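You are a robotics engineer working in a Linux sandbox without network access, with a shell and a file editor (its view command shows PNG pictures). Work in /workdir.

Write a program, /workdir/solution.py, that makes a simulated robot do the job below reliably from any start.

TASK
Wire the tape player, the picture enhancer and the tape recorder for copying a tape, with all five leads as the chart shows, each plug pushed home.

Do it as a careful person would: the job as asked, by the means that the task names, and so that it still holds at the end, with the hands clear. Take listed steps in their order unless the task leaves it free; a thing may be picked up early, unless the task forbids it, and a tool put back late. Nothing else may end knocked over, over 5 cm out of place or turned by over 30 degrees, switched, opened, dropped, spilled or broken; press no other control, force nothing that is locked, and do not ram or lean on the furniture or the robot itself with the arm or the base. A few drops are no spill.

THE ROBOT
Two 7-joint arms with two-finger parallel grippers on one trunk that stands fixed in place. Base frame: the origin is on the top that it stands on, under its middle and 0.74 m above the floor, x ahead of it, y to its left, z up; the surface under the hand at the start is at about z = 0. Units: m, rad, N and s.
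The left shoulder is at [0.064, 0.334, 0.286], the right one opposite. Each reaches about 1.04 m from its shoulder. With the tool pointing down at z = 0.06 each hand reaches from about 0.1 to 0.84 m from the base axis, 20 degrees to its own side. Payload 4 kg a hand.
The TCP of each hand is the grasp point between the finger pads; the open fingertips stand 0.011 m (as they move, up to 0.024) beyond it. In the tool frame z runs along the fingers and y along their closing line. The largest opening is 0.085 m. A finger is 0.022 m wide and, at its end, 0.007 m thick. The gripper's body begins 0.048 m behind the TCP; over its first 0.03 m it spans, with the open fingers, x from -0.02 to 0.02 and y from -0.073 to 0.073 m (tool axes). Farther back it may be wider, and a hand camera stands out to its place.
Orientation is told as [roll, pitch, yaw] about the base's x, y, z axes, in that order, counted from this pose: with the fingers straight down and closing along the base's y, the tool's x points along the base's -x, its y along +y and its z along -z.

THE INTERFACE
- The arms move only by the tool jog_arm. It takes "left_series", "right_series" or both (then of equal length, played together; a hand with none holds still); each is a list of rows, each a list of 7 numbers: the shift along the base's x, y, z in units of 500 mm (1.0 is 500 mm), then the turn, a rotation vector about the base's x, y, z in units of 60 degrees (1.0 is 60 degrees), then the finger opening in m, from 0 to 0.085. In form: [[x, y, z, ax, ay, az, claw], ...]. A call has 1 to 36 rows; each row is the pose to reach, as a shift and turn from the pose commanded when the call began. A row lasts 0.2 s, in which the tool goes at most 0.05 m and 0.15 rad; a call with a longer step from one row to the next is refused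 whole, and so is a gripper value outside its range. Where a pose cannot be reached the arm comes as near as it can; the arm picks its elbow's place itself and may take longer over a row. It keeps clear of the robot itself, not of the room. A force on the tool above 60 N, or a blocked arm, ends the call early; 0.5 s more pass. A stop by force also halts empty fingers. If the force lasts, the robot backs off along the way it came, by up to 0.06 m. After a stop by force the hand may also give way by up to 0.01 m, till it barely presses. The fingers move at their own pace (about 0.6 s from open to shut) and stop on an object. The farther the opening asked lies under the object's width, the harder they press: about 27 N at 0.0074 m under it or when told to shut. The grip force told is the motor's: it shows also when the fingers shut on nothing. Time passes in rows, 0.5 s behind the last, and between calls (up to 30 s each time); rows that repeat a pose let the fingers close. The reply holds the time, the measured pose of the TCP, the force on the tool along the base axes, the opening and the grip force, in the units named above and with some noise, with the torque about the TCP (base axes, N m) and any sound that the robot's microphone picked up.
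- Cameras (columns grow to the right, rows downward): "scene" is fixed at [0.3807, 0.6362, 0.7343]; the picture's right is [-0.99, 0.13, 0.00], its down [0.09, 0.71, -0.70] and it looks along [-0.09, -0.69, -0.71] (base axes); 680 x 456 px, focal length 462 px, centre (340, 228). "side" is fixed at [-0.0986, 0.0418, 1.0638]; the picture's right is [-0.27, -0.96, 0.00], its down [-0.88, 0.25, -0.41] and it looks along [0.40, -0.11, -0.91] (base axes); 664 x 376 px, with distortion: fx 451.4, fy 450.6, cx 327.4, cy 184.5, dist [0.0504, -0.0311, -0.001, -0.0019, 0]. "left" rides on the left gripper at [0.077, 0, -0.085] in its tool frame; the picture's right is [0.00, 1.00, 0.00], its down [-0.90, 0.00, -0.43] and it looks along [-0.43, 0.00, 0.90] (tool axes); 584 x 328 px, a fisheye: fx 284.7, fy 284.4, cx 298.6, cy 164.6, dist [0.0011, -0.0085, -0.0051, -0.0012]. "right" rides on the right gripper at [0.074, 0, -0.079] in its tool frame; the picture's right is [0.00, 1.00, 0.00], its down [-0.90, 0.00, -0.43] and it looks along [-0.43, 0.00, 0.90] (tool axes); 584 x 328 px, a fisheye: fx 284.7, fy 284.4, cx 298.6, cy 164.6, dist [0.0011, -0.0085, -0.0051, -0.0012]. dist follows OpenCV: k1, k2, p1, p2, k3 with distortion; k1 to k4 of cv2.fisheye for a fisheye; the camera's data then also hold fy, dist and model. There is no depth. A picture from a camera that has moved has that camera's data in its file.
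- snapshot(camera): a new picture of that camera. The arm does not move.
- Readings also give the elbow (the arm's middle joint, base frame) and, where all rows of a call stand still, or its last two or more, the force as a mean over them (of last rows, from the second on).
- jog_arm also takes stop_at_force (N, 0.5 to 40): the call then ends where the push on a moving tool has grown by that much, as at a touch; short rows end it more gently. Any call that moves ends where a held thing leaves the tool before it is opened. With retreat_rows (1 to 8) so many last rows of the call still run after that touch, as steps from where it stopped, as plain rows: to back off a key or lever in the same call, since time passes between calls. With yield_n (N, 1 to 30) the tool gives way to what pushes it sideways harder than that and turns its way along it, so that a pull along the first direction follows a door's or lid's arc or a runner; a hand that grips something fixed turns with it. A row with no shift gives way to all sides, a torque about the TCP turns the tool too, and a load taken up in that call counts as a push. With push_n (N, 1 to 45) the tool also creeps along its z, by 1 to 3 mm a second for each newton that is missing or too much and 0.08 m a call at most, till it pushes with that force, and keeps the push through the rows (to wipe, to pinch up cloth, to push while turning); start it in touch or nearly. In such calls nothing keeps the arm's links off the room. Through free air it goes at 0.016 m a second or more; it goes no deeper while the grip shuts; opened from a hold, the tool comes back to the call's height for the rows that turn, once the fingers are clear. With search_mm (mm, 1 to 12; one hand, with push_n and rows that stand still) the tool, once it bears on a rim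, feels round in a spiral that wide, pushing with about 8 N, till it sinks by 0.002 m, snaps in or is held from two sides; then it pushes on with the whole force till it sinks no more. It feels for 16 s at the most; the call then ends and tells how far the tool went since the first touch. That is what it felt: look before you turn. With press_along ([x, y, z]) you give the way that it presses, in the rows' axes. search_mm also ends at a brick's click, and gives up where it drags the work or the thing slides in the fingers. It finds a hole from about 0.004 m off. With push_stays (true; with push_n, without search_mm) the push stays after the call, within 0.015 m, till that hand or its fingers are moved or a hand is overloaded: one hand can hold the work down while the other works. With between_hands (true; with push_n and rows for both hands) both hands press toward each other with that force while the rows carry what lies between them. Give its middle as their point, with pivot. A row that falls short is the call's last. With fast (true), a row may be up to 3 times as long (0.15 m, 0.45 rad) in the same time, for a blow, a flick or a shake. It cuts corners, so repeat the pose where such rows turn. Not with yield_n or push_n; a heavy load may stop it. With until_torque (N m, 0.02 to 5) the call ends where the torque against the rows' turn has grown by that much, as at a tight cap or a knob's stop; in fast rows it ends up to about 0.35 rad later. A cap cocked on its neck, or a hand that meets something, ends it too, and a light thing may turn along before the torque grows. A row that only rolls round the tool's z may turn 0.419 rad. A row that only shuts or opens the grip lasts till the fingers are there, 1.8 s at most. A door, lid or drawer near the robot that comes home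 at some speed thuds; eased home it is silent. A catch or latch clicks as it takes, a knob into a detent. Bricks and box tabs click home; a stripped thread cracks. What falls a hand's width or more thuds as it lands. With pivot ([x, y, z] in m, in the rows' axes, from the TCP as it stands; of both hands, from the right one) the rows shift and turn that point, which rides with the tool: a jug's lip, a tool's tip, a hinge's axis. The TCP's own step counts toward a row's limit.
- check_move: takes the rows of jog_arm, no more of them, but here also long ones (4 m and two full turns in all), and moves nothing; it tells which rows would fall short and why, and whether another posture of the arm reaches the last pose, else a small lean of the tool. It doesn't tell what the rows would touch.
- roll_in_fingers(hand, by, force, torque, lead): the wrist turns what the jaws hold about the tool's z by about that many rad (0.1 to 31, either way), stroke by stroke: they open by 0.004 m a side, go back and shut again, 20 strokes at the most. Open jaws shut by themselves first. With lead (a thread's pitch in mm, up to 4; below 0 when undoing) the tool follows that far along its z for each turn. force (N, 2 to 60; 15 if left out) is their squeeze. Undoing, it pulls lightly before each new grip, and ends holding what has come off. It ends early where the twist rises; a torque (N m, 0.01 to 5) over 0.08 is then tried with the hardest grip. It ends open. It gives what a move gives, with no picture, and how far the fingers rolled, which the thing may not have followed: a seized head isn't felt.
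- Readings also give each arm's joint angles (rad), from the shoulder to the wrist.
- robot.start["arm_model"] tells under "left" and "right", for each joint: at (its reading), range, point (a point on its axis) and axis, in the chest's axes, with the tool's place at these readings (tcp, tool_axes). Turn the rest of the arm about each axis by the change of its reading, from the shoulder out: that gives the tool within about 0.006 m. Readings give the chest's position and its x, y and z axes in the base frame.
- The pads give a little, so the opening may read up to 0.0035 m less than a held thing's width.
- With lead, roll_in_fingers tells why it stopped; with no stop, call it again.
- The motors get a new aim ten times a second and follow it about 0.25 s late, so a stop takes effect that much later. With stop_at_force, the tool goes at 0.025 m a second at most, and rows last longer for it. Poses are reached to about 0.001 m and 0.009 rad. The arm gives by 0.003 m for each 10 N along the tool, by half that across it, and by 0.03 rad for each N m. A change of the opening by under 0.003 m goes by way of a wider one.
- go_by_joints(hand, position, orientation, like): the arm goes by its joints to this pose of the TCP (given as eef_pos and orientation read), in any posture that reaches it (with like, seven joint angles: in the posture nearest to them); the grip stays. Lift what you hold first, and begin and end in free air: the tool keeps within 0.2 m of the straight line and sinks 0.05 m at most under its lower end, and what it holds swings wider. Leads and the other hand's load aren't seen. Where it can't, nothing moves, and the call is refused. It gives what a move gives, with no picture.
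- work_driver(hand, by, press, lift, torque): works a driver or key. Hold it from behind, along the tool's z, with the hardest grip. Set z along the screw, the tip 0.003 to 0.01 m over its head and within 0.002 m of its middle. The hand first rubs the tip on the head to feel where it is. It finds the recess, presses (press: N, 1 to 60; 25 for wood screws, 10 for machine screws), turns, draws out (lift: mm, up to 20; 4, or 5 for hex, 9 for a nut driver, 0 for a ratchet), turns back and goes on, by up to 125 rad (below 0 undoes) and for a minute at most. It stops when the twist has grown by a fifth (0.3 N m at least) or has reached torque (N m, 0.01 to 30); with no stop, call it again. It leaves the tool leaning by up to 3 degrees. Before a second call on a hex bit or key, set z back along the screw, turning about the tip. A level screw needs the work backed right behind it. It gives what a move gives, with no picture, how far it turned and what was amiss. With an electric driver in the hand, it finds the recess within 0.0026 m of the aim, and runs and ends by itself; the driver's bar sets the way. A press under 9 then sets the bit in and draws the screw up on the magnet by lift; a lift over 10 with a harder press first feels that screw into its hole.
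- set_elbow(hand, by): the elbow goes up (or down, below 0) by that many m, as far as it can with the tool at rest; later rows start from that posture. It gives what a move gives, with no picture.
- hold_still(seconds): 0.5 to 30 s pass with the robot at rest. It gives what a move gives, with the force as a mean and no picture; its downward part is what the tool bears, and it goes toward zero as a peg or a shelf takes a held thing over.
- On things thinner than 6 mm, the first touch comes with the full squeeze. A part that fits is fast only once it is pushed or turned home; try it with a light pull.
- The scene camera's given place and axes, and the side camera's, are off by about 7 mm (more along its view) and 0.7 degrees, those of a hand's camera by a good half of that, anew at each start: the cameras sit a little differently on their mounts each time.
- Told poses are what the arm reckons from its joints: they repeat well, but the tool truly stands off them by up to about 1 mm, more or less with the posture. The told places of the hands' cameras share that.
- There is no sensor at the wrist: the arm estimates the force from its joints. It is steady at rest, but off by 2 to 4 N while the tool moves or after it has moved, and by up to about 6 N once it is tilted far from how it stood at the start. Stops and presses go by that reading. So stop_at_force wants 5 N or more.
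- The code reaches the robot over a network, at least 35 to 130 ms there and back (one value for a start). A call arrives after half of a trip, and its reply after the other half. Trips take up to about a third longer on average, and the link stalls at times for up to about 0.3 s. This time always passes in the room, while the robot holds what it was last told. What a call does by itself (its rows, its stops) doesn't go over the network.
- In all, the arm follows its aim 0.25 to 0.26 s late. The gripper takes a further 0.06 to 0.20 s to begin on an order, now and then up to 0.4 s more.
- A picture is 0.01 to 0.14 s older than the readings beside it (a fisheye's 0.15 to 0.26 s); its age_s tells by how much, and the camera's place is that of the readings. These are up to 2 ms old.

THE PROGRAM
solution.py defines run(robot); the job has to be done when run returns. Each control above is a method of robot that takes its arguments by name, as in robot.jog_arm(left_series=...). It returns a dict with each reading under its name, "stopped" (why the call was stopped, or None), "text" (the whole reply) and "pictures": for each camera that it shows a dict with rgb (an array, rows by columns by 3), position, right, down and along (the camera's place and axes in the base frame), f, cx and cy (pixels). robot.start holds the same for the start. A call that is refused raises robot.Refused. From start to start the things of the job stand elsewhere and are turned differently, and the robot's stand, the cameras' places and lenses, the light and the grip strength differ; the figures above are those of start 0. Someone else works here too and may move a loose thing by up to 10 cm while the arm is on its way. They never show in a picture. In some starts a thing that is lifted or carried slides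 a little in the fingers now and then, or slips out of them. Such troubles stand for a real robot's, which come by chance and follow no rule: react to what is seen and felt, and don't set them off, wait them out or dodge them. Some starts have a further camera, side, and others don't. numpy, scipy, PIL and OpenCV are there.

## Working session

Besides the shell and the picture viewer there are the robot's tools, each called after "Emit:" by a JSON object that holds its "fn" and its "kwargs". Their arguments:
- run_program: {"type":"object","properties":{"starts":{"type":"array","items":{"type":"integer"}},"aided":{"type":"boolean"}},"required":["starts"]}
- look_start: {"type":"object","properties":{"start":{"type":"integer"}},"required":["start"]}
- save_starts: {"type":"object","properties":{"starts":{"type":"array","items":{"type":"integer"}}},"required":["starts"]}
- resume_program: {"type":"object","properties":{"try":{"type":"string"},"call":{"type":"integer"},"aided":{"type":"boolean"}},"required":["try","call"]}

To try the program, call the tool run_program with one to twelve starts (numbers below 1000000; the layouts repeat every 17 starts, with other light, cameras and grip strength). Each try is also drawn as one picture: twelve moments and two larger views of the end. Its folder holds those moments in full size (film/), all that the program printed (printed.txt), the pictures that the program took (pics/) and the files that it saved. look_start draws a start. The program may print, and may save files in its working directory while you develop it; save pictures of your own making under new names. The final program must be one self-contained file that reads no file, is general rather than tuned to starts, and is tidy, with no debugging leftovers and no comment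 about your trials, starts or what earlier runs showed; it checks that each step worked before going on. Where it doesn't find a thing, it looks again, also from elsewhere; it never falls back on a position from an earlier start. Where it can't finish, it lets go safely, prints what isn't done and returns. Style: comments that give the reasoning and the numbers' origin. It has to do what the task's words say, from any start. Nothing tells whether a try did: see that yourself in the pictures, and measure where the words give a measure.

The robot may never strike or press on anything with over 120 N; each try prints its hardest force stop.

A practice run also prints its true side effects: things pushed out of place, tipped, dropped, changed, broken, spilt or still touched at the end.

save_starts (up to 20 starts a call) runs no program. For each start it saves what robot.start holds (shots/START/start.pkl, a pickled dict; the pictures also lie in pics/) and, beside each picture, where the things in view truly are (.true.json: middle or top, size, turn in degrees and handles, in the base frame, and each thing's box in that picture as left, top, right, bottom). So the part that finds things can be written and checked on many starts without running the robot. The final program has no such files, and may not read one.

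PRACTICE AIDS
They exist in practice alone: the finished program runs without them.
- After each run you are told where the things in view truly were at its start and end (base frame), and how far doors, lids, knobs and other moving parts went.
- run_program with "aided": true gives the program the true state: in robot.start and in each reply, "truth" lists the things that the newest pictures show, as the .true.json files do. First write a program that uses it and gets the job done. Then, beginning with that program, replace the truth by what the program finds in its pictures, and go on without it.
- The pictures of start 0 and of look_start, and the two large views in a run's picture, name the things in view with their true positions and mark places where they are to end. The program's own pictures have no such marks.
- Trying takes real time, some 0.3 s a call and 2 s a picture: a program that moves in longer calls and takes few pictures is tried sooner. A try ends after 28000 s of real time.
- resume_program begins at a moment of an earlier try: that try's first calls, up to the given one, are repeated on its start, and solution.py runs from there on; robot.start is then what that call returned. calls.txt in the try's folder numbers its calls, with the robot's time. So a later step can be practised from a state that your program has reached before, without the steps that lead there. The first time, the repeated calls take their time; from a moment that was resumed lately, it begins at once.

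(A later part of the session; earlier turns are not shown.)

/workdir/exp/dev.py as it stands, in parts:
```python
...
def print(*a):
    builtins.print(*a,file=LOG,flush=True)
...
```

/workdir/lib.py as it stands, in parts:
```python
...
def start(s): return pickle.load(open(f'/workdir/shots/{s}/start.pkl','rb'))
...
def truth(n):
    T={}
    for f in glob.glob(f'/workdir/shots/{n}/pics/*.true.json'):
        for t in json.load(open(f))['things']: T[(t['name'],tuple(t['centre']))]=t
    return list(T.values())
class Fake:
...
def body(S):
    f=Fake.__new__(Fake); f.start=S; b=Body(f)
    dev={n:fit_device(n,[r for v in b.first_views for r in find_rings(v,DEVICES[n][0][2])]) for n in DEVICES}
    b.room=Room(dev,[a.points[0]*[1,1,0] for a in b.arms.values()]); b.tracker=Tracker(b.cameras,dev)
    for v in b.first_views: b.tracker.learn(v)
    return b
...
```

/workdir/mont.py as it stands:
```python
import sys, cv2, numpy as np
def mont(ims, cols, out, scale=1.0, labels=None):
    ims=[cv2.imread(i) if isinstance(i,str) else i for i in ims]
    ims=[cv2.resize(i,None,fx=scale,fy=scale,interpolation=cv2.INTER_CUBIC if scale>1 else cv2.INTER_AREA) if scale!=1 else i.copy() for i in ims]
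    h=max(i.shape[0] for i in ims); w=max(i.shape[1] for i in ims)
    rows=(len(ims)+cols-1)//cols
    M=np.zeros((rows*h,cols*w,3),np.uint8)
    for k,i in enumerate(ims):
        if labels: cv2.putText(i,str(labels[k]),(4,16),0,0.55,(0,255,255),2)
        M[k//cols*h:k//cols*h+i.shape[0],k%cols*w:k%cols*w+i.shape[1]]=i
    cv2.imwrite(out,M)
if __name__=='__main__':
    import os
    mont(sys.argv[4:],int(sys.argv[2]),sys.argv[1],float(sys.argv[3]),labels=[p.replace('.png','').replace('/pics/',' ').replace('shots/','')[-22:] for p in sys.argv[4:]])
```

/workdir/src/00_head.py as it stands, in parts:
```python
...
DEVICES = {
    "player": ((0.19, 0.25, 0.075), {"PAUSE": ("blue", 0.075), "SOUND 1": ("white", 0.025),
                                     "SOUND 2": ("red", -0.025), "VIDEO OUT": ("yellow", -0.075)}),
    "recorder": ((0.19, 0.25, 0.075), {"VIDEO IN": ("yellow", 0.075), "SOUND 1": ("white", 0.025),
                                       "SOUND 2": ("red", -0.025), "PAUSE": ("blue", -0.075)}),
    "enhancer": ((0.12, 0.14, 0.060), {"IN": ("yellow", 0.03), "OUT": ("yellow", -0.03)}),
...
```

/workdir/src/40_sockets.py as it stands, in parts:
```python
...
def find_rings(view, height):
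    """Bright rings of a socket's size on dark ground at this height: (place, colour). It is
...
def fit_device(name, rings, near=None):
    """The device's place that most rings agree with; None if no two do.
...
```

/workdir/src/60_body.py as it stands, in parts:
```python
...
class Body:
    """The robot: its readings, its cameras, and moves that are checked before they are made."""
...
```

```bash
cd /workdir && cat src/30_view.py src/40_sockets.py; cat lib.py; ls shots | wc -l; ls shots | sort -n | tr '\n' ' '
```

```text
# ---------------------------------------------------------------------------------------------
# Pictures
# ---------------------------------------------------------------------------------------------

def sample(image, pixels):
    """The image's values at these (column, row) places, interpolated; 0 outside."""
    places = np.asarray(pixels, np.float32).reshape(-1, 2)
    width = 1024   # cv2.remap takes no long lists, so they are folded
    grid = np.zeros((len(places) // width + 1, width, 2), np.float32)
    grid.reshape(-1, 2)[:len(places)] = places
    values = cv2.remap(image, grid, None, cv2.INTER_LINEAR).reshape(-1, *image.shape[2:])
    return values[:len(places)].reshape(np.shape(pixels)[:-1] + image.shape[2:])


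def likeness(rgb):
    """How much balanced colours look like each lead: about 1 on it, about 0 on the brown table,
    whose red exceeds its green by as much as its green exceeds its blue."""
    r, g, b = np.moveaxis(rgb, -1, 0)
    most, least = np.maximum(np.maximum(r, g), b), np.minimum(np.minimum(r, g), b)
    full = 0.55 * (most + 25)   # the 25 keeps the grain of dark parts from counting as colour
    maps = {"yellow": (g - b - np.maximum(0.5 * (r - g), 2 * (g - r))) / full - 0.2,
            "red": (r - g - np.abs(g - b)) / full,
            "green": (g - r - 2 * np.maximum(b - g, 0)) / full + 0.1,
            "blue": (b - np.maximum(r, g)) / full + 0.1,
            "white": np.sqrt(np.maximum(2 * least - most + 25, 0) / 130) - 0.4}
    return {colour: np.maximum(value, 0) for colour, value in maps.items()}


class Camera:
    """What is learnt about a hand's camera: how it really sits on its mount, and what white
    looks like in it (the room's light is warm)."""

    def __init__(self, name):
        self.name = name
        self.correction = np.eye(4)
        self.whites = [np.array([1.06, 1.0, 0.88])]


class View:
    """A picture from a hand's fisheye, with what of the robot (balls) stands in its way."""

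    def __init__(self, picture, camera, balls):
        self.camera = camera
        self.white = np.median(camera.whites, 0)
        self.rgb = (picture["rgb"] / self.white).astype(np.float32)
        self.maps = likeness(cv2.GaussianBlur(self.rgb, (0, 0), 0.6))
        axes = np.c_[picture["right"], picture["down"], picture["along"]]
        self.told = pose(picture["position"], turn(rotvec(axes)))
        self.focal = np.array([picture["f"], picture["fy"]])
        self.centre = np.array([picture["cx"], picture["cy"]])
        self.dist = picture["dist"]
        # Beyond about 1 rad from its axis the lens shows black.
        self.free = np.zeros(self.rgb.shape[:2], np.float32)
        cv2.circle(self.free, self.centre.astype(int).tolist(), int(self.focal[0]), 1, -1)
        self.free[:3] = self.free[-3:] = 0
        for ball in balls:
            offset = inward(self.frame, ball[:3])
            if norm(offset) > 1.2 * ball[3] and offset[2] > 0.25 * norm(offset):
                size = 1.1 * self.focal[0] * np.arcsin(ball[3] / norm(offset))
                cv2.circle(self.free, self.project(ball[:3]).astype(int).tolist(), int(size), 0, -1)

    @property
    def frame(self):
        return self.told @ self.camera.correction

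    @property
    def eye(self):
        return self.frame[:3, 3]

    def project(self, points):
        x, y, z = np.moveaxis(inward(self.frame, points), -1, 0)
        radius = np.sqrt(x * x + y * y) + 1e-12
        angle = np.minimum(np.arctan2(radius, z), 1.4)
        scale = angle * np.polyval([*self.dist[::-1], 1], angle ** 2) / radius
        return np.stack([x * scale, y * scale], -1) * self.focal + self.centre

    def colour_at(self, points):
        return sample(self.rgb, self.project(points))

    def like(self, colour, points):
        return sample(self.maps[colour], self.project(points))

    def shows(self, points):
        return sample(self.free, self.project(points)) > 0.5


# ---------------------------------------------------------------------------------------------
# Sockets and devices
# ---------------------------------------------------------------------------------------------

class Device:
    def __init__(self, name, x, y, yaw):
        self.name = name
        self.size, self.sockets = np.array(DEVICES[name][0]), DEVICES[name][1]
        self.place = np.array([x, y, yaw])
        self.frame = pose([x, y, 0], turn(EZ * yaw))

    def socket(self, label):
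        return outward(self.frame, [SOCKET_INSET - self.size[0] / 2, self.sockets[label][1],
                                    self.size[2]])

    def covers(self, points):
        local = np.abs(inward(self.frame, points))
        return (local[..., 0] < self.size[0] / 2) & (local[..., 1] < self.size[1] / 2)

    def outline(self):
        """Points all round its foot."""
        corners = self.size * [(0.5, 0.5, 0), (0.5, -0.5, 0), (-0.5, -0.5, 0), (-0.5, 0.5, 0)]
        return outward(self.frame, np.linspace(corners, np.roll(corners, 1, 0), 20).reshape(-1, 3))

    def apart(self, other):
        """How far this place and another of the device differ, at the corner where it is most."""
        return norm(self.outline() - other.outline()).max()

    def distance(self, points):
        return box_distance(inward(self.frame, points), self.size * [0.5, 0.5, 1])


def ring_paint(view, centre):
    return np.median(view.colour_at(centre + 0.77 * RING_RADIUS * compass(24)), 0)


def ring_colour(rgb):
    """A ring that has no marked colour is the white one, however dim it is."""
    like = likeness(rgb)
    return max(("yellow", "red", "blue", "white"), key=lambda c: 0.25 if c == "white" else like[c])


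def find_rings(view, height):
    """Bright rings of a socket's size on dark ground at this height: (place, colour). It is
    enough that 0.6 of the rim shows, as with a plug in the socket."""
    cell, spokes = 0.0015, compass(24)
    x, y = np.mgrid[0.15:0.72:cell, -0.7:0.7:cell]
    plane = np.stack([x, y, np.full_like(x, height)], -1)
    top = view.colour_at(plane)
    # Brightness shows the white ring; strength of colour shows the others even under glare.
    shown = np.log(2 * top.max(2) - top.min(2) + 20)
    rims = np.rint(np.multiply.outer([0.8, 1.2], RING_RADIUS / cell * spokes[:, :2])).astype(int)
    inside, outside = (np.array([np.roll(shown, step, (0, 1)) for step in rim]) for rim in rims)
    match = cv2.GaussianBlur(ramp(inside - outside, 0.1, 0.5).mean(0), (0, 0), 0.6)
    centres = plane[(match > 0.6) & (match == ndimage.maximum_filter(match, 15))]
    return [(centre, ring_colour(ring_paint(view, centre))) for centre in centres]


def fit_device(name, rings, near=None):
    """The device's place that most rings agree with; None if no two do.
    The order of the colours tells the player from the recorder."""
    model = Device(name, 0, 0, 0)
    sockets = [(model.socket(label), colour) for label, (colour, _) in model.sockets.items()]
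    best, best_score = None, 0
    for (a, colour_a), (b, colour_b) in itertools.combinations(sockets, 2):
        for (p, colour_p), (q, colour_q) in itertools.permutations(rings, 2):
            if (colour_p, colour_q) != (colour_a, colour_b):
                continue
            yaw = wrap(heading(p - q) - heading(a - b))
            if abs(norm(p - q) - norm(a - b)) > 0.005 or abs(yaw) > 0.8:   # fronts face the robot
                continue
            device = Device(name, *((p + q) / 2 - turn(EZ * yaw) @ (a + b) / 2)[:2], yaw)
            if near and norm((device.place - near.place)[:2]) > 0.13:
                continue
            score = sum(np.sqrt(sum(ramp(norm(outward(device.frame, s) - r), 0.016, 0)
                                    for r, seen in rings if seen == colour))
                        for s, colour in sockets)
            if score > best_score:
                best, best_score = device, score
    return best


def ring_size(view, centres):
    """The smaller radius, in pixels, that rings at these places have in the picture."""
    sight = view.eye - centres
    return view.focal[0] * RING_RADIUS * sight[..., 2] / norm(sight) ** 2


def ring_centre(view, guess):
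    """The middle of the ring near `guess`, from its outer edge; None if too little of that
    edge shows. A plug or a cable may cover the rest."""
    if ring_size(view, guess) < 3.5:
        return None
    spokes, least = compass(64), 0.62
    centre = np.array(guess, float)
    for reach in (0.007, 0.003, 0.002):
        radii = RING_RADIUS + np.arange(-reach, reach, 0.0002)
        rgb = view.colour_at(centre + spokes[:, None] * radii[:, None])
        fall = -ndimage.gaussian_filter1d(rgb.max(2), 2, axis=1, order=1, mode="nearest")
        weight = np.maximum(fall - 0.6 * fall.max(1, keepdims=True), 0) + 1e-9
        weight *= np.abs(np.arange(len(radii)) - fall.argmax(1)[:, None]) < 8
        edge = centre + spokes * (weight @ radii / weight.sum(1))[:, None]
        edge = edge[fall.max(1) > 1.0]
        if len(edge) < least * len(spokes):
            return None
        grid = np.linspace(-reach, reach, 21)
        tries = centre + np.stack(np.meshgrid(grid, grid, [0.0]), -1).reshape(-1, 3)
        votes = ramp(np.abs(norm(edge - tries[:, None]) - RING_RADIUS), 0.0012, 0).sum(1)
        centre, radius = tries[votes.argmax()], RING_RADIUS
        for tolerance in (0.001, 0.0006, 0.0005):
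            near = edge[np.abs(norm(edge - centre) - radius) < tolerance]
            rows = np.r_[np.c_[unit(near - centre)[:, :2], np.ones(len(near))], [[0, 0, 2]]]
            step = np.linalg.lstsq(rows, np.r_[norm(near - centre) - RING_RADIUS, 0], rcond=None)[0]
            centre, radius = centre + [*step[:2], 0], RING_RADIUS + step[2]
    return centre if len(near) >= least * len(spokes) else None


def sight_rings(view, device):
    """The device's rings that show in their own colour within 7 mm of where they should be:
    {label: pixel}. A white one also tells the camera's colour cast."""
    found = {}
    for label, (colour, _) in device.sockets.items():
        centre = ring_centre(view, device.socket(label))
        if centre is None:
            continue
        rgb = ring_paint(view, centre)
        if ring_colour(rgb) == colour:
            found[label] = view.project(centre)
            if colour == "white" and 100 < rgb.max() < 225:
                view.camera.whites.append(rgb * view.white / rgb[1])
    return found


def seen_empty(view, foot):
    """Whether the socket shows an even ring that is darker by a good third inside and all round.
    A plug's barrel covers the hole and a part of the ring."""
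    slip = np.linspace(-0.0015, 0.0015, 5)
    centres = foot + np.stack(np.meshgrid(slip, slip, [0.0]), -1).reshape(-1, 1, 3)
    hole, ring, outside = (view.colour_at(centres + radius * compass(24))
                           for radius in (0.0012, 0.0075, 0.0145))
    colour = np.median(ring, 1)
    uneven = np.percentile(np.abs(ring - colour[:, None]).max(2), 85, axis=1)
    dark = np.maximum(hole.max(2).mean(1), np.percentile(outside.max(2), 75, axis=1))
    return ring_size(view, foot) > 5 and (dark + uneven < 0.65 * colour.max(1)).any()


class Tracker:
    """Keeps the devices' places and the hand cameras' mounts up to date: a Kalman filter over
    the rings in every picture. As the hands turn, an error of a mount turns with them and an
    error of a place does not, which tells the two apart."""

    MOUNT_DOUBT = np.array([0.005] * 3 + [0.007] * 3)     # as the robot's description gives it
    POSTURE_DOUBT = np.array([0.0005] * 3 + [0.002] * 3)  # likewise; anew in each picture
    PLACE_DOUBT = np.array([0.02, 0.02, 0.15])            # of a device that is newly found
    PIXEL_DOUBT = 0.4

    def __init__(self, cameras, devices):
        self.cameras, self.devices = cameras, devices
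        names = [*cameras, *devices]
        sizes = [6] * len(cameras) + [3] * len(devices)
        self.slots = dict(zip(names, np.split(np.arange(sum(sizes)), np.cumsum(sizes))))
        self.state = np.append(np.zeros(6 * len(cameras)), [d.place for d in devices.values()])
        self.cov = np.diag(np.r_[np.tile(self.MOUNT_DOUBT, len(cameras)),
                                 np.tile(self.PLACE_DOUBT, len(devices))] ** 2)

    def adopt(self, state):
        for name, camera in self.cameras.items():
            error = state[self.slots[name]]
            camera.correction = pose(error[:3], turn(error[3:]))
        for name in self.devices:
            self.devices[name] = Device(name, *state[self.slots[name]])

    def reset(self, device):
        """The device may have moved, and is thought to be at this place."""
        self.state, self.cov = self.afresh(device.name, device.place)
        self.adopt(self.state)

    def afresh(self, name, place):
        state, cov, own = self.state.copy(), self.cov.copy(), self.slots[name]
        state[own], cov[own], cov[:, own] = place, 0, 0
        cov[own, own] = self.PLACE_DOUBT ** 2
        return state, cov

    def sure_of(self, name):
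        return (np.sqrt(np.diag(self.cov))[self.slots[name]] < self.PLACE_DOUBT / 4).all()

    def learn(self, view):
        for name in self.devices:
            device = self.devices[name]
            sockets = np.array([device.socket(label) for label in device.sockets])
            expected = (view.shows(sockets) & (ring_size(view, sockets) > 3.5)).sum()
            found = sight_rings(view, device)
            if expected >= 2 and len(found) <= expected / 2:
                # Someone may have moved it, by 0.1 m at the most.
                moved = fit_device(name, find_rings(view, device.size[2]), near=device)
                anew = sight_rings(view, moved) if moved else {}
                if len(anew) > max(1, len(found)):
                    device, found = moved, anew
            # One ring may be a mistake; two or more that agree on another place are not.
            groups = [group for size in (len(found), len(found) - 1) if size >= min(2, len(found))
                      for group in itertools.combinations(found, size)]
            for place, least in ((None, 1), (device.place, 2)):
                if any(len(group) >= least and self.update(view, name, group, found, place)
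                       for group in groups):
                    break

    def update(self, view, name, labels, pixels, new_place):
        """Takes the rings in, unless they miss by more than the doubts allow."""
        own, state, cov = self.slots[name], self.state, self.cov.copy()
        if new_place is not None:
            state, cov = self.afresh(name, new_place)
        cov[own, own] += np.array([0.0001, 0.0001, 0.0007]) ** 2   # cables tug at the devices

        def foreseen(guess):
            self.adopt(guess)
            return view.project([self.devices[name].socket(label) for label in labels]).ravel()

        mount, base = self.slots[view.camera.name], foreseen(state)
        slope = np.zeros((len(base), len(state)))
        for i in (*mount, *own):
            slope[:, i] = (foreseen(state + 1e-5 * np.eye(len(state))[i]) - base) / 1e-5
        miss = np.concatenate([pixels[label] for label in labels]) - base
        posture = slope[:, mount] * self.POSTURE_DOUBT
        weight = np.linalg.inv(slope @ cov @ slope.T + posture @ posture.T
                               + self.PIXEL_DOUBT ** 2 * np.eye(len(miss)))
        fits = miss @ weight @ miss < 2 * len(miss) + 10   # chi-squared, at about 99.9 %
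        if fits:
            gain = cov @ slope.T @ weight
            self.state, self.cov = state + gain @ miss, cov - gain @ slope @ cov
            self.cov = (self.cov + self.cov.T) / 2
        self.adopt(self.state)
        return fits
import glob,pickle,time,sys,json
for f in sorted(glob.glob('/workdir/src/*.py')): exec(compile(open(f).read(),f,'exec'))
np.set_printoptions(precision=4,suppress=True,linewidth=170)
from mont import mont
def start(s): return pickle.load(open(f'/workdir/shots/{s}/start.pkl','rb'))
def load(run):
    d=sorted(glob.glob('/workdir/runs/%03d_*'%run))[0] if isinstance(run,int) else '/workdir/runs/%03d_start%s'%(int(run.split('.')[0]),run.split('.')[1])
    out=[]
    with open(d+'/log.pkl','rb') as f:
        while True:
            try: out.append(pickle.load(f))
            except Exception: break
    return out
def snaps(run): return {n:(kw['camera'],r['pictures'][kw['camera']],r) for name,n,kw,r in load(run) if name=='snapshot'}
def bgr(p): return np.ascontiguousarray((p['rgb'] if isinstance(p,dict) else p)[...,::-1]).astype(np.uint8)
def truth(n):
    T={}
    for f in glob.glob(f'/workdir/shots/{n}/pics/*.true.json'):
        for t in json.load(open(f))['things']: T[(t['name'],tuple(t['centre']))]=t
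    return list(T.values())
class Fake:
    def __init__(s,n): s.start=start(n)
def body(S):
    f=Fake.__new__(Fake); f.start=S; b=Body(f)
    dev={n:fit_device(n,[r for v in b.first_views for r in find_rings(v,DEVICES[n][0][2])]) for n in DEVICES}
    b.room=Room(dev,[a.points[0]*[1,1,0] for a in b.arms.values()]); b.tracker=Tracker(b.cameras,dev)
    for v in b.first_views: b.tracker.learn(v)
    return b
def replay(run,b=None,upto=10**9):
    """yields (n, body, view, reply) for each hand picture of a run, and (n, body, kind, data) for notes"""
    L=load(run); b=b or body(L[0][3])
    for name,n,kw,r in L[1:]:
        if n>upto: break
        if name=='snapshot':
            h=kw['camera']
            if h in HANDS:
                b.room.seated=dict(r.get('seated',{}))
                v=View(r['pictures'][h],b.cameras[h],b.in_view(h)); v.n=n; v.truth=r.get('truth',[]); v.tag=r.get('tag'); b.tracker.learn(v); yield n,b,v,r
        elif name=='note': yield n,b,kw,r
        elif name!='check_move': b.reading=r
def crop(im,v,p,z,w=110,h=None):
    c=(v.project(p)+.5)*z-.5; return cv2.getRectSubPix(im,(int(w*z),int((h or w)*z)),(float(c[0]),float(c[1])))
def draw(im,v,p,col=(255,255,0),z=1):
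    s=unit(np.cross(p.axis,p.centre-v.eye)); prof=[(-0.01,0),(0,0),(0,.0065),(.026,.0065),(.026,.0046),(.038,.0032)]
    P=[p.point(a)+s*r for a,r in prof]+[p.point(a)-s*r for a,r in prof[::-1]]
    cv2.polylines(im,[(((v.project(np.array(P))+.5)*z-.5)*16).astype(np.int32)],True,col,1,cv2.LINE_AA,4)
def pic(v,z=1): return cv2.resize(bgr(np.clip(v.rgb,0,255)),None,fx=z,fy=z,interpolation=cv2.INTER_CUBIC)
21
0 1 2 3 4 5 6 7 8 9 10 11 12 13 14 15 16 17 18 19 207 
```

```bash
cd /workdir && export OMP_NUM_THREADS=1 OPENBLAS_NUM_THREADS=1 && cat > t21.py <<'E'
from lib import *
S=start(207); f=Fake(207); b=Body(f)
for n in DEVICES:
    print(n)
    R=[]
    for v in b.first_views:
        r=find_rings(v,DEVICES[n][0][2]); R+=r
        print('  ',v.camera.name,[(p[:2].round(3).tolist(),c) for p,c in r])
    d=fit_device(n,R); print('  ->',d and d.place)
for t in truth(207):
    if 'tape' in t['name'] or 'enh' in t['name']: print(t)
b=body(S); print({n:d.place for n,d in b.room.devices.items()},b.room.wall,b.room.back)
E
python3 t21.py
```

```text
player
   left [([0.444, -0.28], 'yellow'), ([0.45, -0.329], 'white'), ([0.452, 0.554], 'white'), ([0.452, 0.602], 'red'), ([0.458, -0.379], 'red'), ([0.462, 0.127], 'white'), ([0.462, 0.176], 'blue'), ([0.464, -0.428], 'blue'), ([0.464, -0.137], 'yellow'), ([0.464, -0.08], 'yellow'), ([0.54, -0.301], 'white'), ([0.55, -0.38], 'white'), ([0.552, 0.059], 'white'), ([0.555, 0.139], 'white')]
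   right [([0.453, -0.269], 'yellow'), ([0.46, -0.322], 'white'), ([0.46, -0.154], 'yellow'), ([0.46, -0.095], 'yellow'), ([0.468, -0.373], 'red'), ([0.468, 0.047], 'yellow'), ([0.692, -0.368], 'white')]
  -> [ 0.5081 -0.346   0.1504]
recorder
   left [([0.444, -0.28], 'yellow'), ([0.45, -0.329], 'white'), ([0.452, 0.554], 'white'), ([0.452, 0.602], 'red'), ([0.458, -0.379], 'red'), ([0.462, 0.127], 'white'), ([0.462, 0.176], 'blue'), ([0.464, -0.428], 'blue'), ([0.464, -0.137], 'yellow'), ([0.464, -0.08], 'yellow'), ([0.54, -0.301], 'white'), ([0.55, -0.38], 'white'), ([0.552, 0.059], 'white'), ([0.555, 0.139], 'white')]
   right [([0.453, -0.269], 'yellow'), ([0.46, -0.322], 'white'), ([0.46, -0.154], 'yellow'), ([0.46, -0.095], 'yellow'), ([0.468, -0.373], 'red'), ([0.468, 0.047], 'yellow'), ([0.692, -0.368], 'white')]
  -> [ 0.5091 -0.3475  0.1206]
enhancer
   left [([0.446, -0.293], 'yellow'), ([0.453, -0.344], 'white'), ([0.453, 0.623], 'white'), ([0.454, 0.572], 'white'), ([0.46, -0.395], 'red'), ([0.465, 0.128], 'white'), ([0.466, -0.145], 'yellow'), ([0.466, -0.085], 'yellow'), ([0.466, 0.181], 'blue'), ([0.468, -0.446], 'blue'), ([0.519, -0.071], 'yellow'), ([0.537, -0.076], 'yellow'), ([0.561, 0.142], 'white'), ([0.69, -0.107], 'blue')]
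   right [([0.468, -0.253], 'yellow'), ([0.476, -0.307], 'white'), ([0.476, -0.131], 'yellow'), ([0.476, -0.07], 'yellow'), ([0.483, -0.359], 'red'), ([0.483, 0.079], 'yellow')]
  -> [ 0.4865 -0.115   0.    ]
{'name': 'tape player', 'centre': [0.511, 0.102, 0.038], 'size': [0.25, 0.19, 0.075], 'yaw': -91.0, 'tilt': 0, 'foot_top_z': [0.0, 0.075], 'box': [236, 65, 419, 194]}
{'player': array([ 0.511 , -0.3472,  0.1364]), 'recorder': array([ 0.5113, -0.3463,  0.1466]), 'enhancer': array([ 0.4889, -0.1147, -0.0038])} -0.8695019299387389 0.7012377141227515
```

Emit:
{"fn": "save_starts", "kwargs": {"starts": [340,341,342,343,344,345,346,347,348,349,350,351,352,353,354,355,356,357,358,359]}}

```text
shots/340: start.pkl, pics/000_scene.true.json, pics/000_right.true.json, pics/000_left.true.json, pics/000_side.true.json
shots/341: start.pkl, pics/000_scene.true.json, pics/000_right.true.json, pics/000_left.true.json, pics/000_side.true.json
shots/342: start.pkl, pics/000_scene.true.json, pics/000_right.true.json, pics/000_left.true.json, pics/000_side.true.json
shots/343: start.pkl, pics/000_scene.true.json, pics/000_right.true.json, pics/000_left.true.json, pics/000_side.true.json
shots/344: start.pkl, pics/000_scene.true.json, pics/000_right.true.json, pics/000_left.true.json, pics/000_side.true.json
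shots/345: start.pkl, pics/000_scene.true.json, pics/000_right.true.json, pics/000_left.true.json, pics/000_side.true.json
shots/346: start.pkl, pics/000_scene.true.json, pics/000_right.true.json, pics/000_left.true.json, pics/000_side.true.json
shots/347: start.pkl, pics/000_scene.true.json, pics/000_right.true.json, pics/000_left.true.json, pics/000_side.true.json
shots/348: start.pkl, pics/000_scene.true.json, pics/000_right.true.json, pics/000_left.true.json, pics/000_side.true.json
shots/349: start.pkl, pics/000_scene.true.json, pics/000_right.true.json, pics/000_left.true.json, pics/000_side.true.json
shots/350: start.pkl, pics/000_scene.true.json, pics/000_right.true.json, pics/000_left.true.json, pics/000_side.true.json
shots/351: start.pkl, pics/000_scene.true.json, pics/000_right.true.json, pics/000_left.true.json, pics/000_side.true.json
shots/352: start.pkl, pics/000_scene.true.json, pics/000_right.true.json, pics/000_left.true.json, pics/000_side.true.json
shots/353: start.pkl, pics/000_scene.true.json, pics/000_right.true.json, pics/000_left.true.json, pics/000_side.true.json
shots/354: start.pkl, pics/000_scene.true.json, pics/000_right.true.json, pics/000_left.true.json, pics/000_side.true.json
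shots/355: start.pkl, pics/000_scene.true.json, pics/000_right.true.json, pics/000_left.true.json, pics/000_side.true.json
shots/356: start.pkl, pics/000_scene.true.json, pics/000_right.true.json, pics/000_left.true.json, pics/000_side.true.json
shots/357: start.pkl, pics/000_scene.true.json, pics/000_right.true.json, pics/000_left.true.json, pics/000_side.true.json
shots/358: start.pkl, pics/000_scene.true.json, pics/000_right.true.json, pics/000_left.true.json, pics/000_side.true.json
shots/359: start.pkl, pics/000_scene.true.json, pics/000_right.true.json, pics/000_left.true.json, pics/000_side.true.json
```

Emit:
{"fn": "save_starts", "kwargs": {"starts": [360,361,362,363,364,365,366,367,368,369,370,371,372,373,374,375,376,377,378,379]}}

```text
shots/360: start.pkl, pics/000_scene.true.json, pics/000_right.true.json, pics/000_left.true.json, pics/000_side.true.json
shots/361: start.pkl, pics/000_scene.true.json, pics/000_right.true.json, pics/000_left.true.json, pics/000_side.true.json
shots/362: start.pkl, pics/000_scene.true.json, pics/000_right.true.json, pics/000_left.true.json, pics/000_side.true.json
shots/363: start.pkl, pics/000_scene.true.json, pics/000_right.true.json, pics/000_left.true.json, pics/000_side.true.json
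shots/364: start.pkl, pics/000_scene.true.json, pics/000_right.true.json, pics/000_left.true.json, pics/000_side.true.json
shots/365: start.pkl, pics/000_scene.true.json, pics/000_right.true.json, pics/000_left.true.json, pics/000_side.true.json
shots/366: start.pkl, pics/000_scene.true.json, pics/000_right.true.json, pics/000_left.true.json, pics/000_side.true.json
shots/367: start.pkl, pics/000_scene.true.json, pics/000_right.true.json, pics/000_left.true.json, pics/000_side.true.json
shots/368: start.pkl, pics/000_scene.true.json, pics/000_right.true.json, pics/000_left.true.json, pics/000_side.true.json
shots/369: start.pkl, pics/000_scene.true.json, pics/000_right.true.json, pics/000_left.true.json, pics/000_side.true.json
shots/370: start.pkl, pics/000_scene.true.json, pics/000_right.true.json, pics/000_left.true.json, pics/000_side.true.json
shots/371: start.pkl, pics/000_scene.true.json, pics/000_right.true.json, pics/000_left.true.json, pics/000_side.true.json
shots/372: start.pkl, pics/000_scene.true.json, pics/000_right.true.json, pics/000_left.true.json, pics/000_side.true.json
shots/373: start.pkl, pics/000_scene.true.json, pics/000_right.true.json, pics/000_left.true.json, pics/000_side.true.json
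shots/374: start.pkl, pics/000_scene.true.json, pics/000_right.true.json, pics/000_left.true.json, pics/000_side.true.json
shots/375: start.pkl, pics/000_scene.true.json, pics/000_right.true.json, pics/000_left.true.json, pics/000_side.true.json
shots/376: start.pkl, pics/000_scene.true.json, pics/000_right.true.json, pics/000_left.true.json, pics/000_side.true.json
shots/377: start.pkl, pics/000_scene.true.json, pics/000_right.true.json, pics/000_left.true.json, pics/000_side.true.json
shots/378: start.pkl, pics/000_scene.true.json, pics/000_right.true.json, pics/000_left.true.json, pics/000_side.true.json
shots/379: start.pkl, pics/000_scene.true.json, pics/000_right.true.json, pics/000_left.true.json, pics/000_side.true.json
```

Emit:
{"fn": "save_starts", "kwargs": {"starts": [380,381,382,383,384,385,386,387,388,389,390,391,392,393,394,395,396,397,398,399]}}

```text
shots/380: start.pkl, pics/000_scene.true.json, pics/000_right.true.json, pics/000_left.true.json, pics/000_side.true.json
shots/381: start.pkl, pics/000_scene.true.json, pics/000_right.true.json, pics/000_left.true.json, pics/000_side.true.json
shots/382: start.pkl, pics/000_scene.true.json, pics/000_right.true.json, pics/000_left.true.json, pics/000_side.true.json
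shots/383: start.pkl, pics/000_scene.true.json, pics/000_right.true.json, pics/000_left.true.json, pics/000_side.true.json
shots/384: start.pkl, pics/000_scene.true.json, pics/000_right.true.json, pics/000_left.true.json, pics/000_side.true.json
shots/385: start.pkl, pics/000_scene.true.json, pics/000_right.true.json, pics/000_left.true.json, pics/000_side.true.json
shots/386: start.pkl, pics/000_scene.true.json, pics/000_right.true.json, pics/000_left.true.json, pics/000_side.true.json
shots/387: start.pkl, pics/000_scene.true.json, pics/000_right.true.json, pics/000_left.true.json, pics/000_side.true.json
shots/388: start.pkl, pics/000_scene.true.json, pics/000_right.true.json, pics/000_left.true.json, pics/000_side.true.json
shots/389: start.pkl, pics/000_scene.true.json, pics/000_right.true.json, pics/000_left.true.json, pics/000_side.true.json
shots/390: start.pkl, pics/000_scene.true.json, pics/000_right.true.json, pics/000_left.true.json, pics/000_side.true.json
shots/391: start.pkl, pics/000_scene.true.json, pics/000_right.true.json, pics/000_left.true.json, pics/000_side.true.json
shots/392: start.pkl, pics/000_scene.true.json, pics/000_right.true.json, pics/000_left.true.json, pics/000_side.true.json
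shots/393: start.pkl, pics/000_scene.true.json, pics/000_right.true.json, pics/000_left.true.json, pics/000_side.true.json
shots/394: start.pkl, pics/000_scene.true.json, pics/000_right.true.json, pics/000_left.true.json, pics/000_side.true.json
shots/395: start.pkl, pics/000_scene.true.json, pics/000_right.true.json, pics/000_left.true.json, pics/000_side.true.json
shots/396: start.pkl, pics/000_scene.true.json, pics/000_right.true.json, pics/000_left.true.json, pics/000_side.true.json
shots/397: start.pkl, pics/000_scene.true.json, pics/000_right.true.json, pics/000_left.true.json, pics/000_side.true.json
shots/398: start.pkl, pics/000_scene.true.json, pics/000_right.true.json, pics/000_left.true.json, pics/000_side.true.json
shots/399: start.pkl, pics/000_scene.true.json, pics/000_right.true.json, pics/000_left.true.json, pics/000_side.true.json
```

Emit:
{"fn": "save_starts", "kwargs": {"starts": [400,401,402,403,404,405,406,407,408,409,410,411,412,413,414,415,416,417,418,419]}}

```text
shots/400: start.pkl, pics/000_scene.true.json, pics/000_right.true.json, pics/000_left.true.json, pics/000_side.true.json
shots/401: start.pkl, pics/000_scene.true.json, pics/000_right.true.json, pics/000_left.true.json, pics/000_side.true.json
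shots/402: start.pkl, pics/000_scene.true.json, pics/000_right.true.json, pics/000_left.true.json, pics/000_side.true.json
shots/403: start.pkl, pics/000_scene.true.json, pics/000_right.true.json, pics/000_left.true.json, pics/000_side.true.json
shots/404: start.pkl, pics/000_scene.true.json, pics/000_right.true.json, pics/000_left.true.json, pics/000_side.true.json
shots/405: start.pkl, pics/000_scene.true.json, pics/000_right.true.json, pics/000_left.true.json, pics/000_side.true.json
shots/406: start.pkl, pics/000_scene.true.json, pics/000_right.true.json, pics/000_left.true.json, pics/000_side.true.json
shots/407: start.pkl, pics/000_scene.true.json, pics/000_right.true.json, pics/000_left.true.json, pics/000_side.true.json
shots/408: start.pkl, pics/000_scene.true.json, pics/000_right.true.json, pics/000_left.true.json, pics/000_side.true.json
shots/409: start.pkl, pics/000_scene.true.json, pics/000_right.true.json, pics/000_left.true.json, pics/000_side.true.json
shots/410: start.pkl, pics/000_scene.true.json, pics/000_right.true.json, pics/000_left.true.json, pics/000_side.true.json
shots/411: start.pkl, pics/000_scene.true.json, pics/000_right.true.json, pics/000_left.true.json, pics/000_side.true.json
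shots/412: start.pkl, pics/000_scene.true.json, pics/000_right.true.json, pics/000_left.true.json, pics/000_side.true.json
shots/413: start.pkl, pics/000_scene.true.json, pics/000_right.true.json, pics/000_left.true.json, pics/000_side.true.json
shots/414: start.pkl, pics/000_scene.true.json, pics/000_right.true.json, pics/000_left.true.json, pics/000_side.true.json
shots/415: start.pkl, pics/000_scene.true.json, pics/000_right.true.json, pics/000_left.true.json, pics/000_side.true.json
shots/416: start.pkl, pics/000_scene.true.json, pics/000_right.true.json, pics/000_left.true.json, pics/000_side.true.json
shots/417: start.pkl, pics/000_scene.true.json, pics/000_right.true.json, pics/000_left.true.json, pics/000_side.true.json
shots/418: start.pkl, pics/000_scene.true.json, pics/000_right.true.json, pics/000_left.true.json, pics/000_side.true.json
shots/419: start.pkl, pics/000_scene.true.json, pics/000_right.true.json, pics/000_left.true.json, pics/000_side.true.json
```

```bash
cd /workdir && ls shots | wc -l && cat src/10_geom.py
```

```text
101


# ---------------------------------------------------------------------------------------------
# Geometry
# ---------------------------------------------------------------------------------------------

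def norm(v):
    return np.linalg.norm(v, axis=-1)


def unit(v):
    v = np.asarray(v, float)
    return v / np.maximum(norm(v), 1e-12)[..., None]


def turn(rotvec):
    return Rotation.from_rotvec(rotvec).as_matrix()


def rotvec(matrix):
    return Rotation.from_matrix(matrix).as_rotvec()


def level(angle):
    """The level direction at this angle from the base's x."""
    return np.stack([np.cos(angle), np.sin(angle), np.zeros_like(angle)], -1)


def compass(count):
    """So many level directions, evenly all round."""
    return level(np.linspace(0, 2 * np.pi, count, endpoint=False))


def flat(v):
    return v * np.array([1, 1, 0])


def heading(v):
    return np.arctan2(v[1], v[0])


def wrap(angle):
    return (angle + np.pi) % (2 * np.pi) - np.pi


def ramp(value, zero, one):
    """0 at `zero`, 1 at `one`, linear in between and flat outside."""
    return np.clip((value - zero) / (one - zero), 0, 1)


def pose(position, axes):
    result = np.eye(4)
    result[:3, :3], result[:3, 3] = axes, position
    return result


def aligned(position, along, up):
    """The pose with its x along one direction and its z as near as can be to the other."""
    across = unit(np.cross(up, along))
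    return pose(position, np.c_[along, across, np.cross(along, across)])


def shifted(frame, shift):
    return pose(frame[:3, 3] + shift, frame[:3, :3])


def outward(frame, points):
    """Points given in a frame, in the frame's parent."""
    return np.asarray(points) @ frame[:3, :3].T + frame[:3, 3]


def carried(frames, points):
    """The same for many frames at once."""
    frames = np.asarray(frames)
    return frames[..., None, :3, 3] + points @ np.swapaxes(frames[..., :3, :3], -1, -2)


def inward(frame, points):
    """Points given in a frame's parent, in the frame."""
    return (np.asarray(points) - frame[:3, 3]) @ frame[:3, :3]


def blend(a, b, shares):
    """The poses at these shares of the way from one pose to another."""
    shift, swing = b[:3, 3] - a[:3, 3], rotvec(b[:3, :3] @ a[:3, :3].T)
    shares = np.asarray(shares)[:, None]
    return list(map(pose, a[:3, 3] + shares * shift, turn(shares * swing) @ a[:3, :3]))


def steps_through(poses, step=0.048, angle=0.14):
    """Poses from the first (left out) through all others, in steps that a row allows."""
    result = []
    for a, b in zip(poses, poses[1:]):
        swing = np.arccos(np.clip((np.sum(a[:3, :3] * b[:3, :3]) - 1) / 2, -1, 1))
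        count = int(max(1, np.ceil(norm(b[:3, 3] - a[:3, 3]) / step), np.ceil(swing / angle)))
        result += blend(a, b, np.arange(1, count + 1) / count)
    return result


def box_distance(points, half):
    """Signed distance from a box that is centred on the origin."""
    x, y, z = (np.abs(points[..., i]) - half[i] for i in range(3))
    outside = np.sqrt(np.maximum(x, 0) ** 2 + np.maximum(y, 0) ** 2 + np.maximum(z, 0) ** 2)
    return outside + np.minimum(np.maximum(np.maximum(x, y), z), 0)


def segment_distance(points, a, b):
    a, b = np.asarray(a, float), np.asarray(b, float)
    share = np.clip((points - a) @ (b - a) / max((b - a) @ (b - a), 1e-12), 0, 1)
    return norm(points - a - share[..., None] * (b - a))
```

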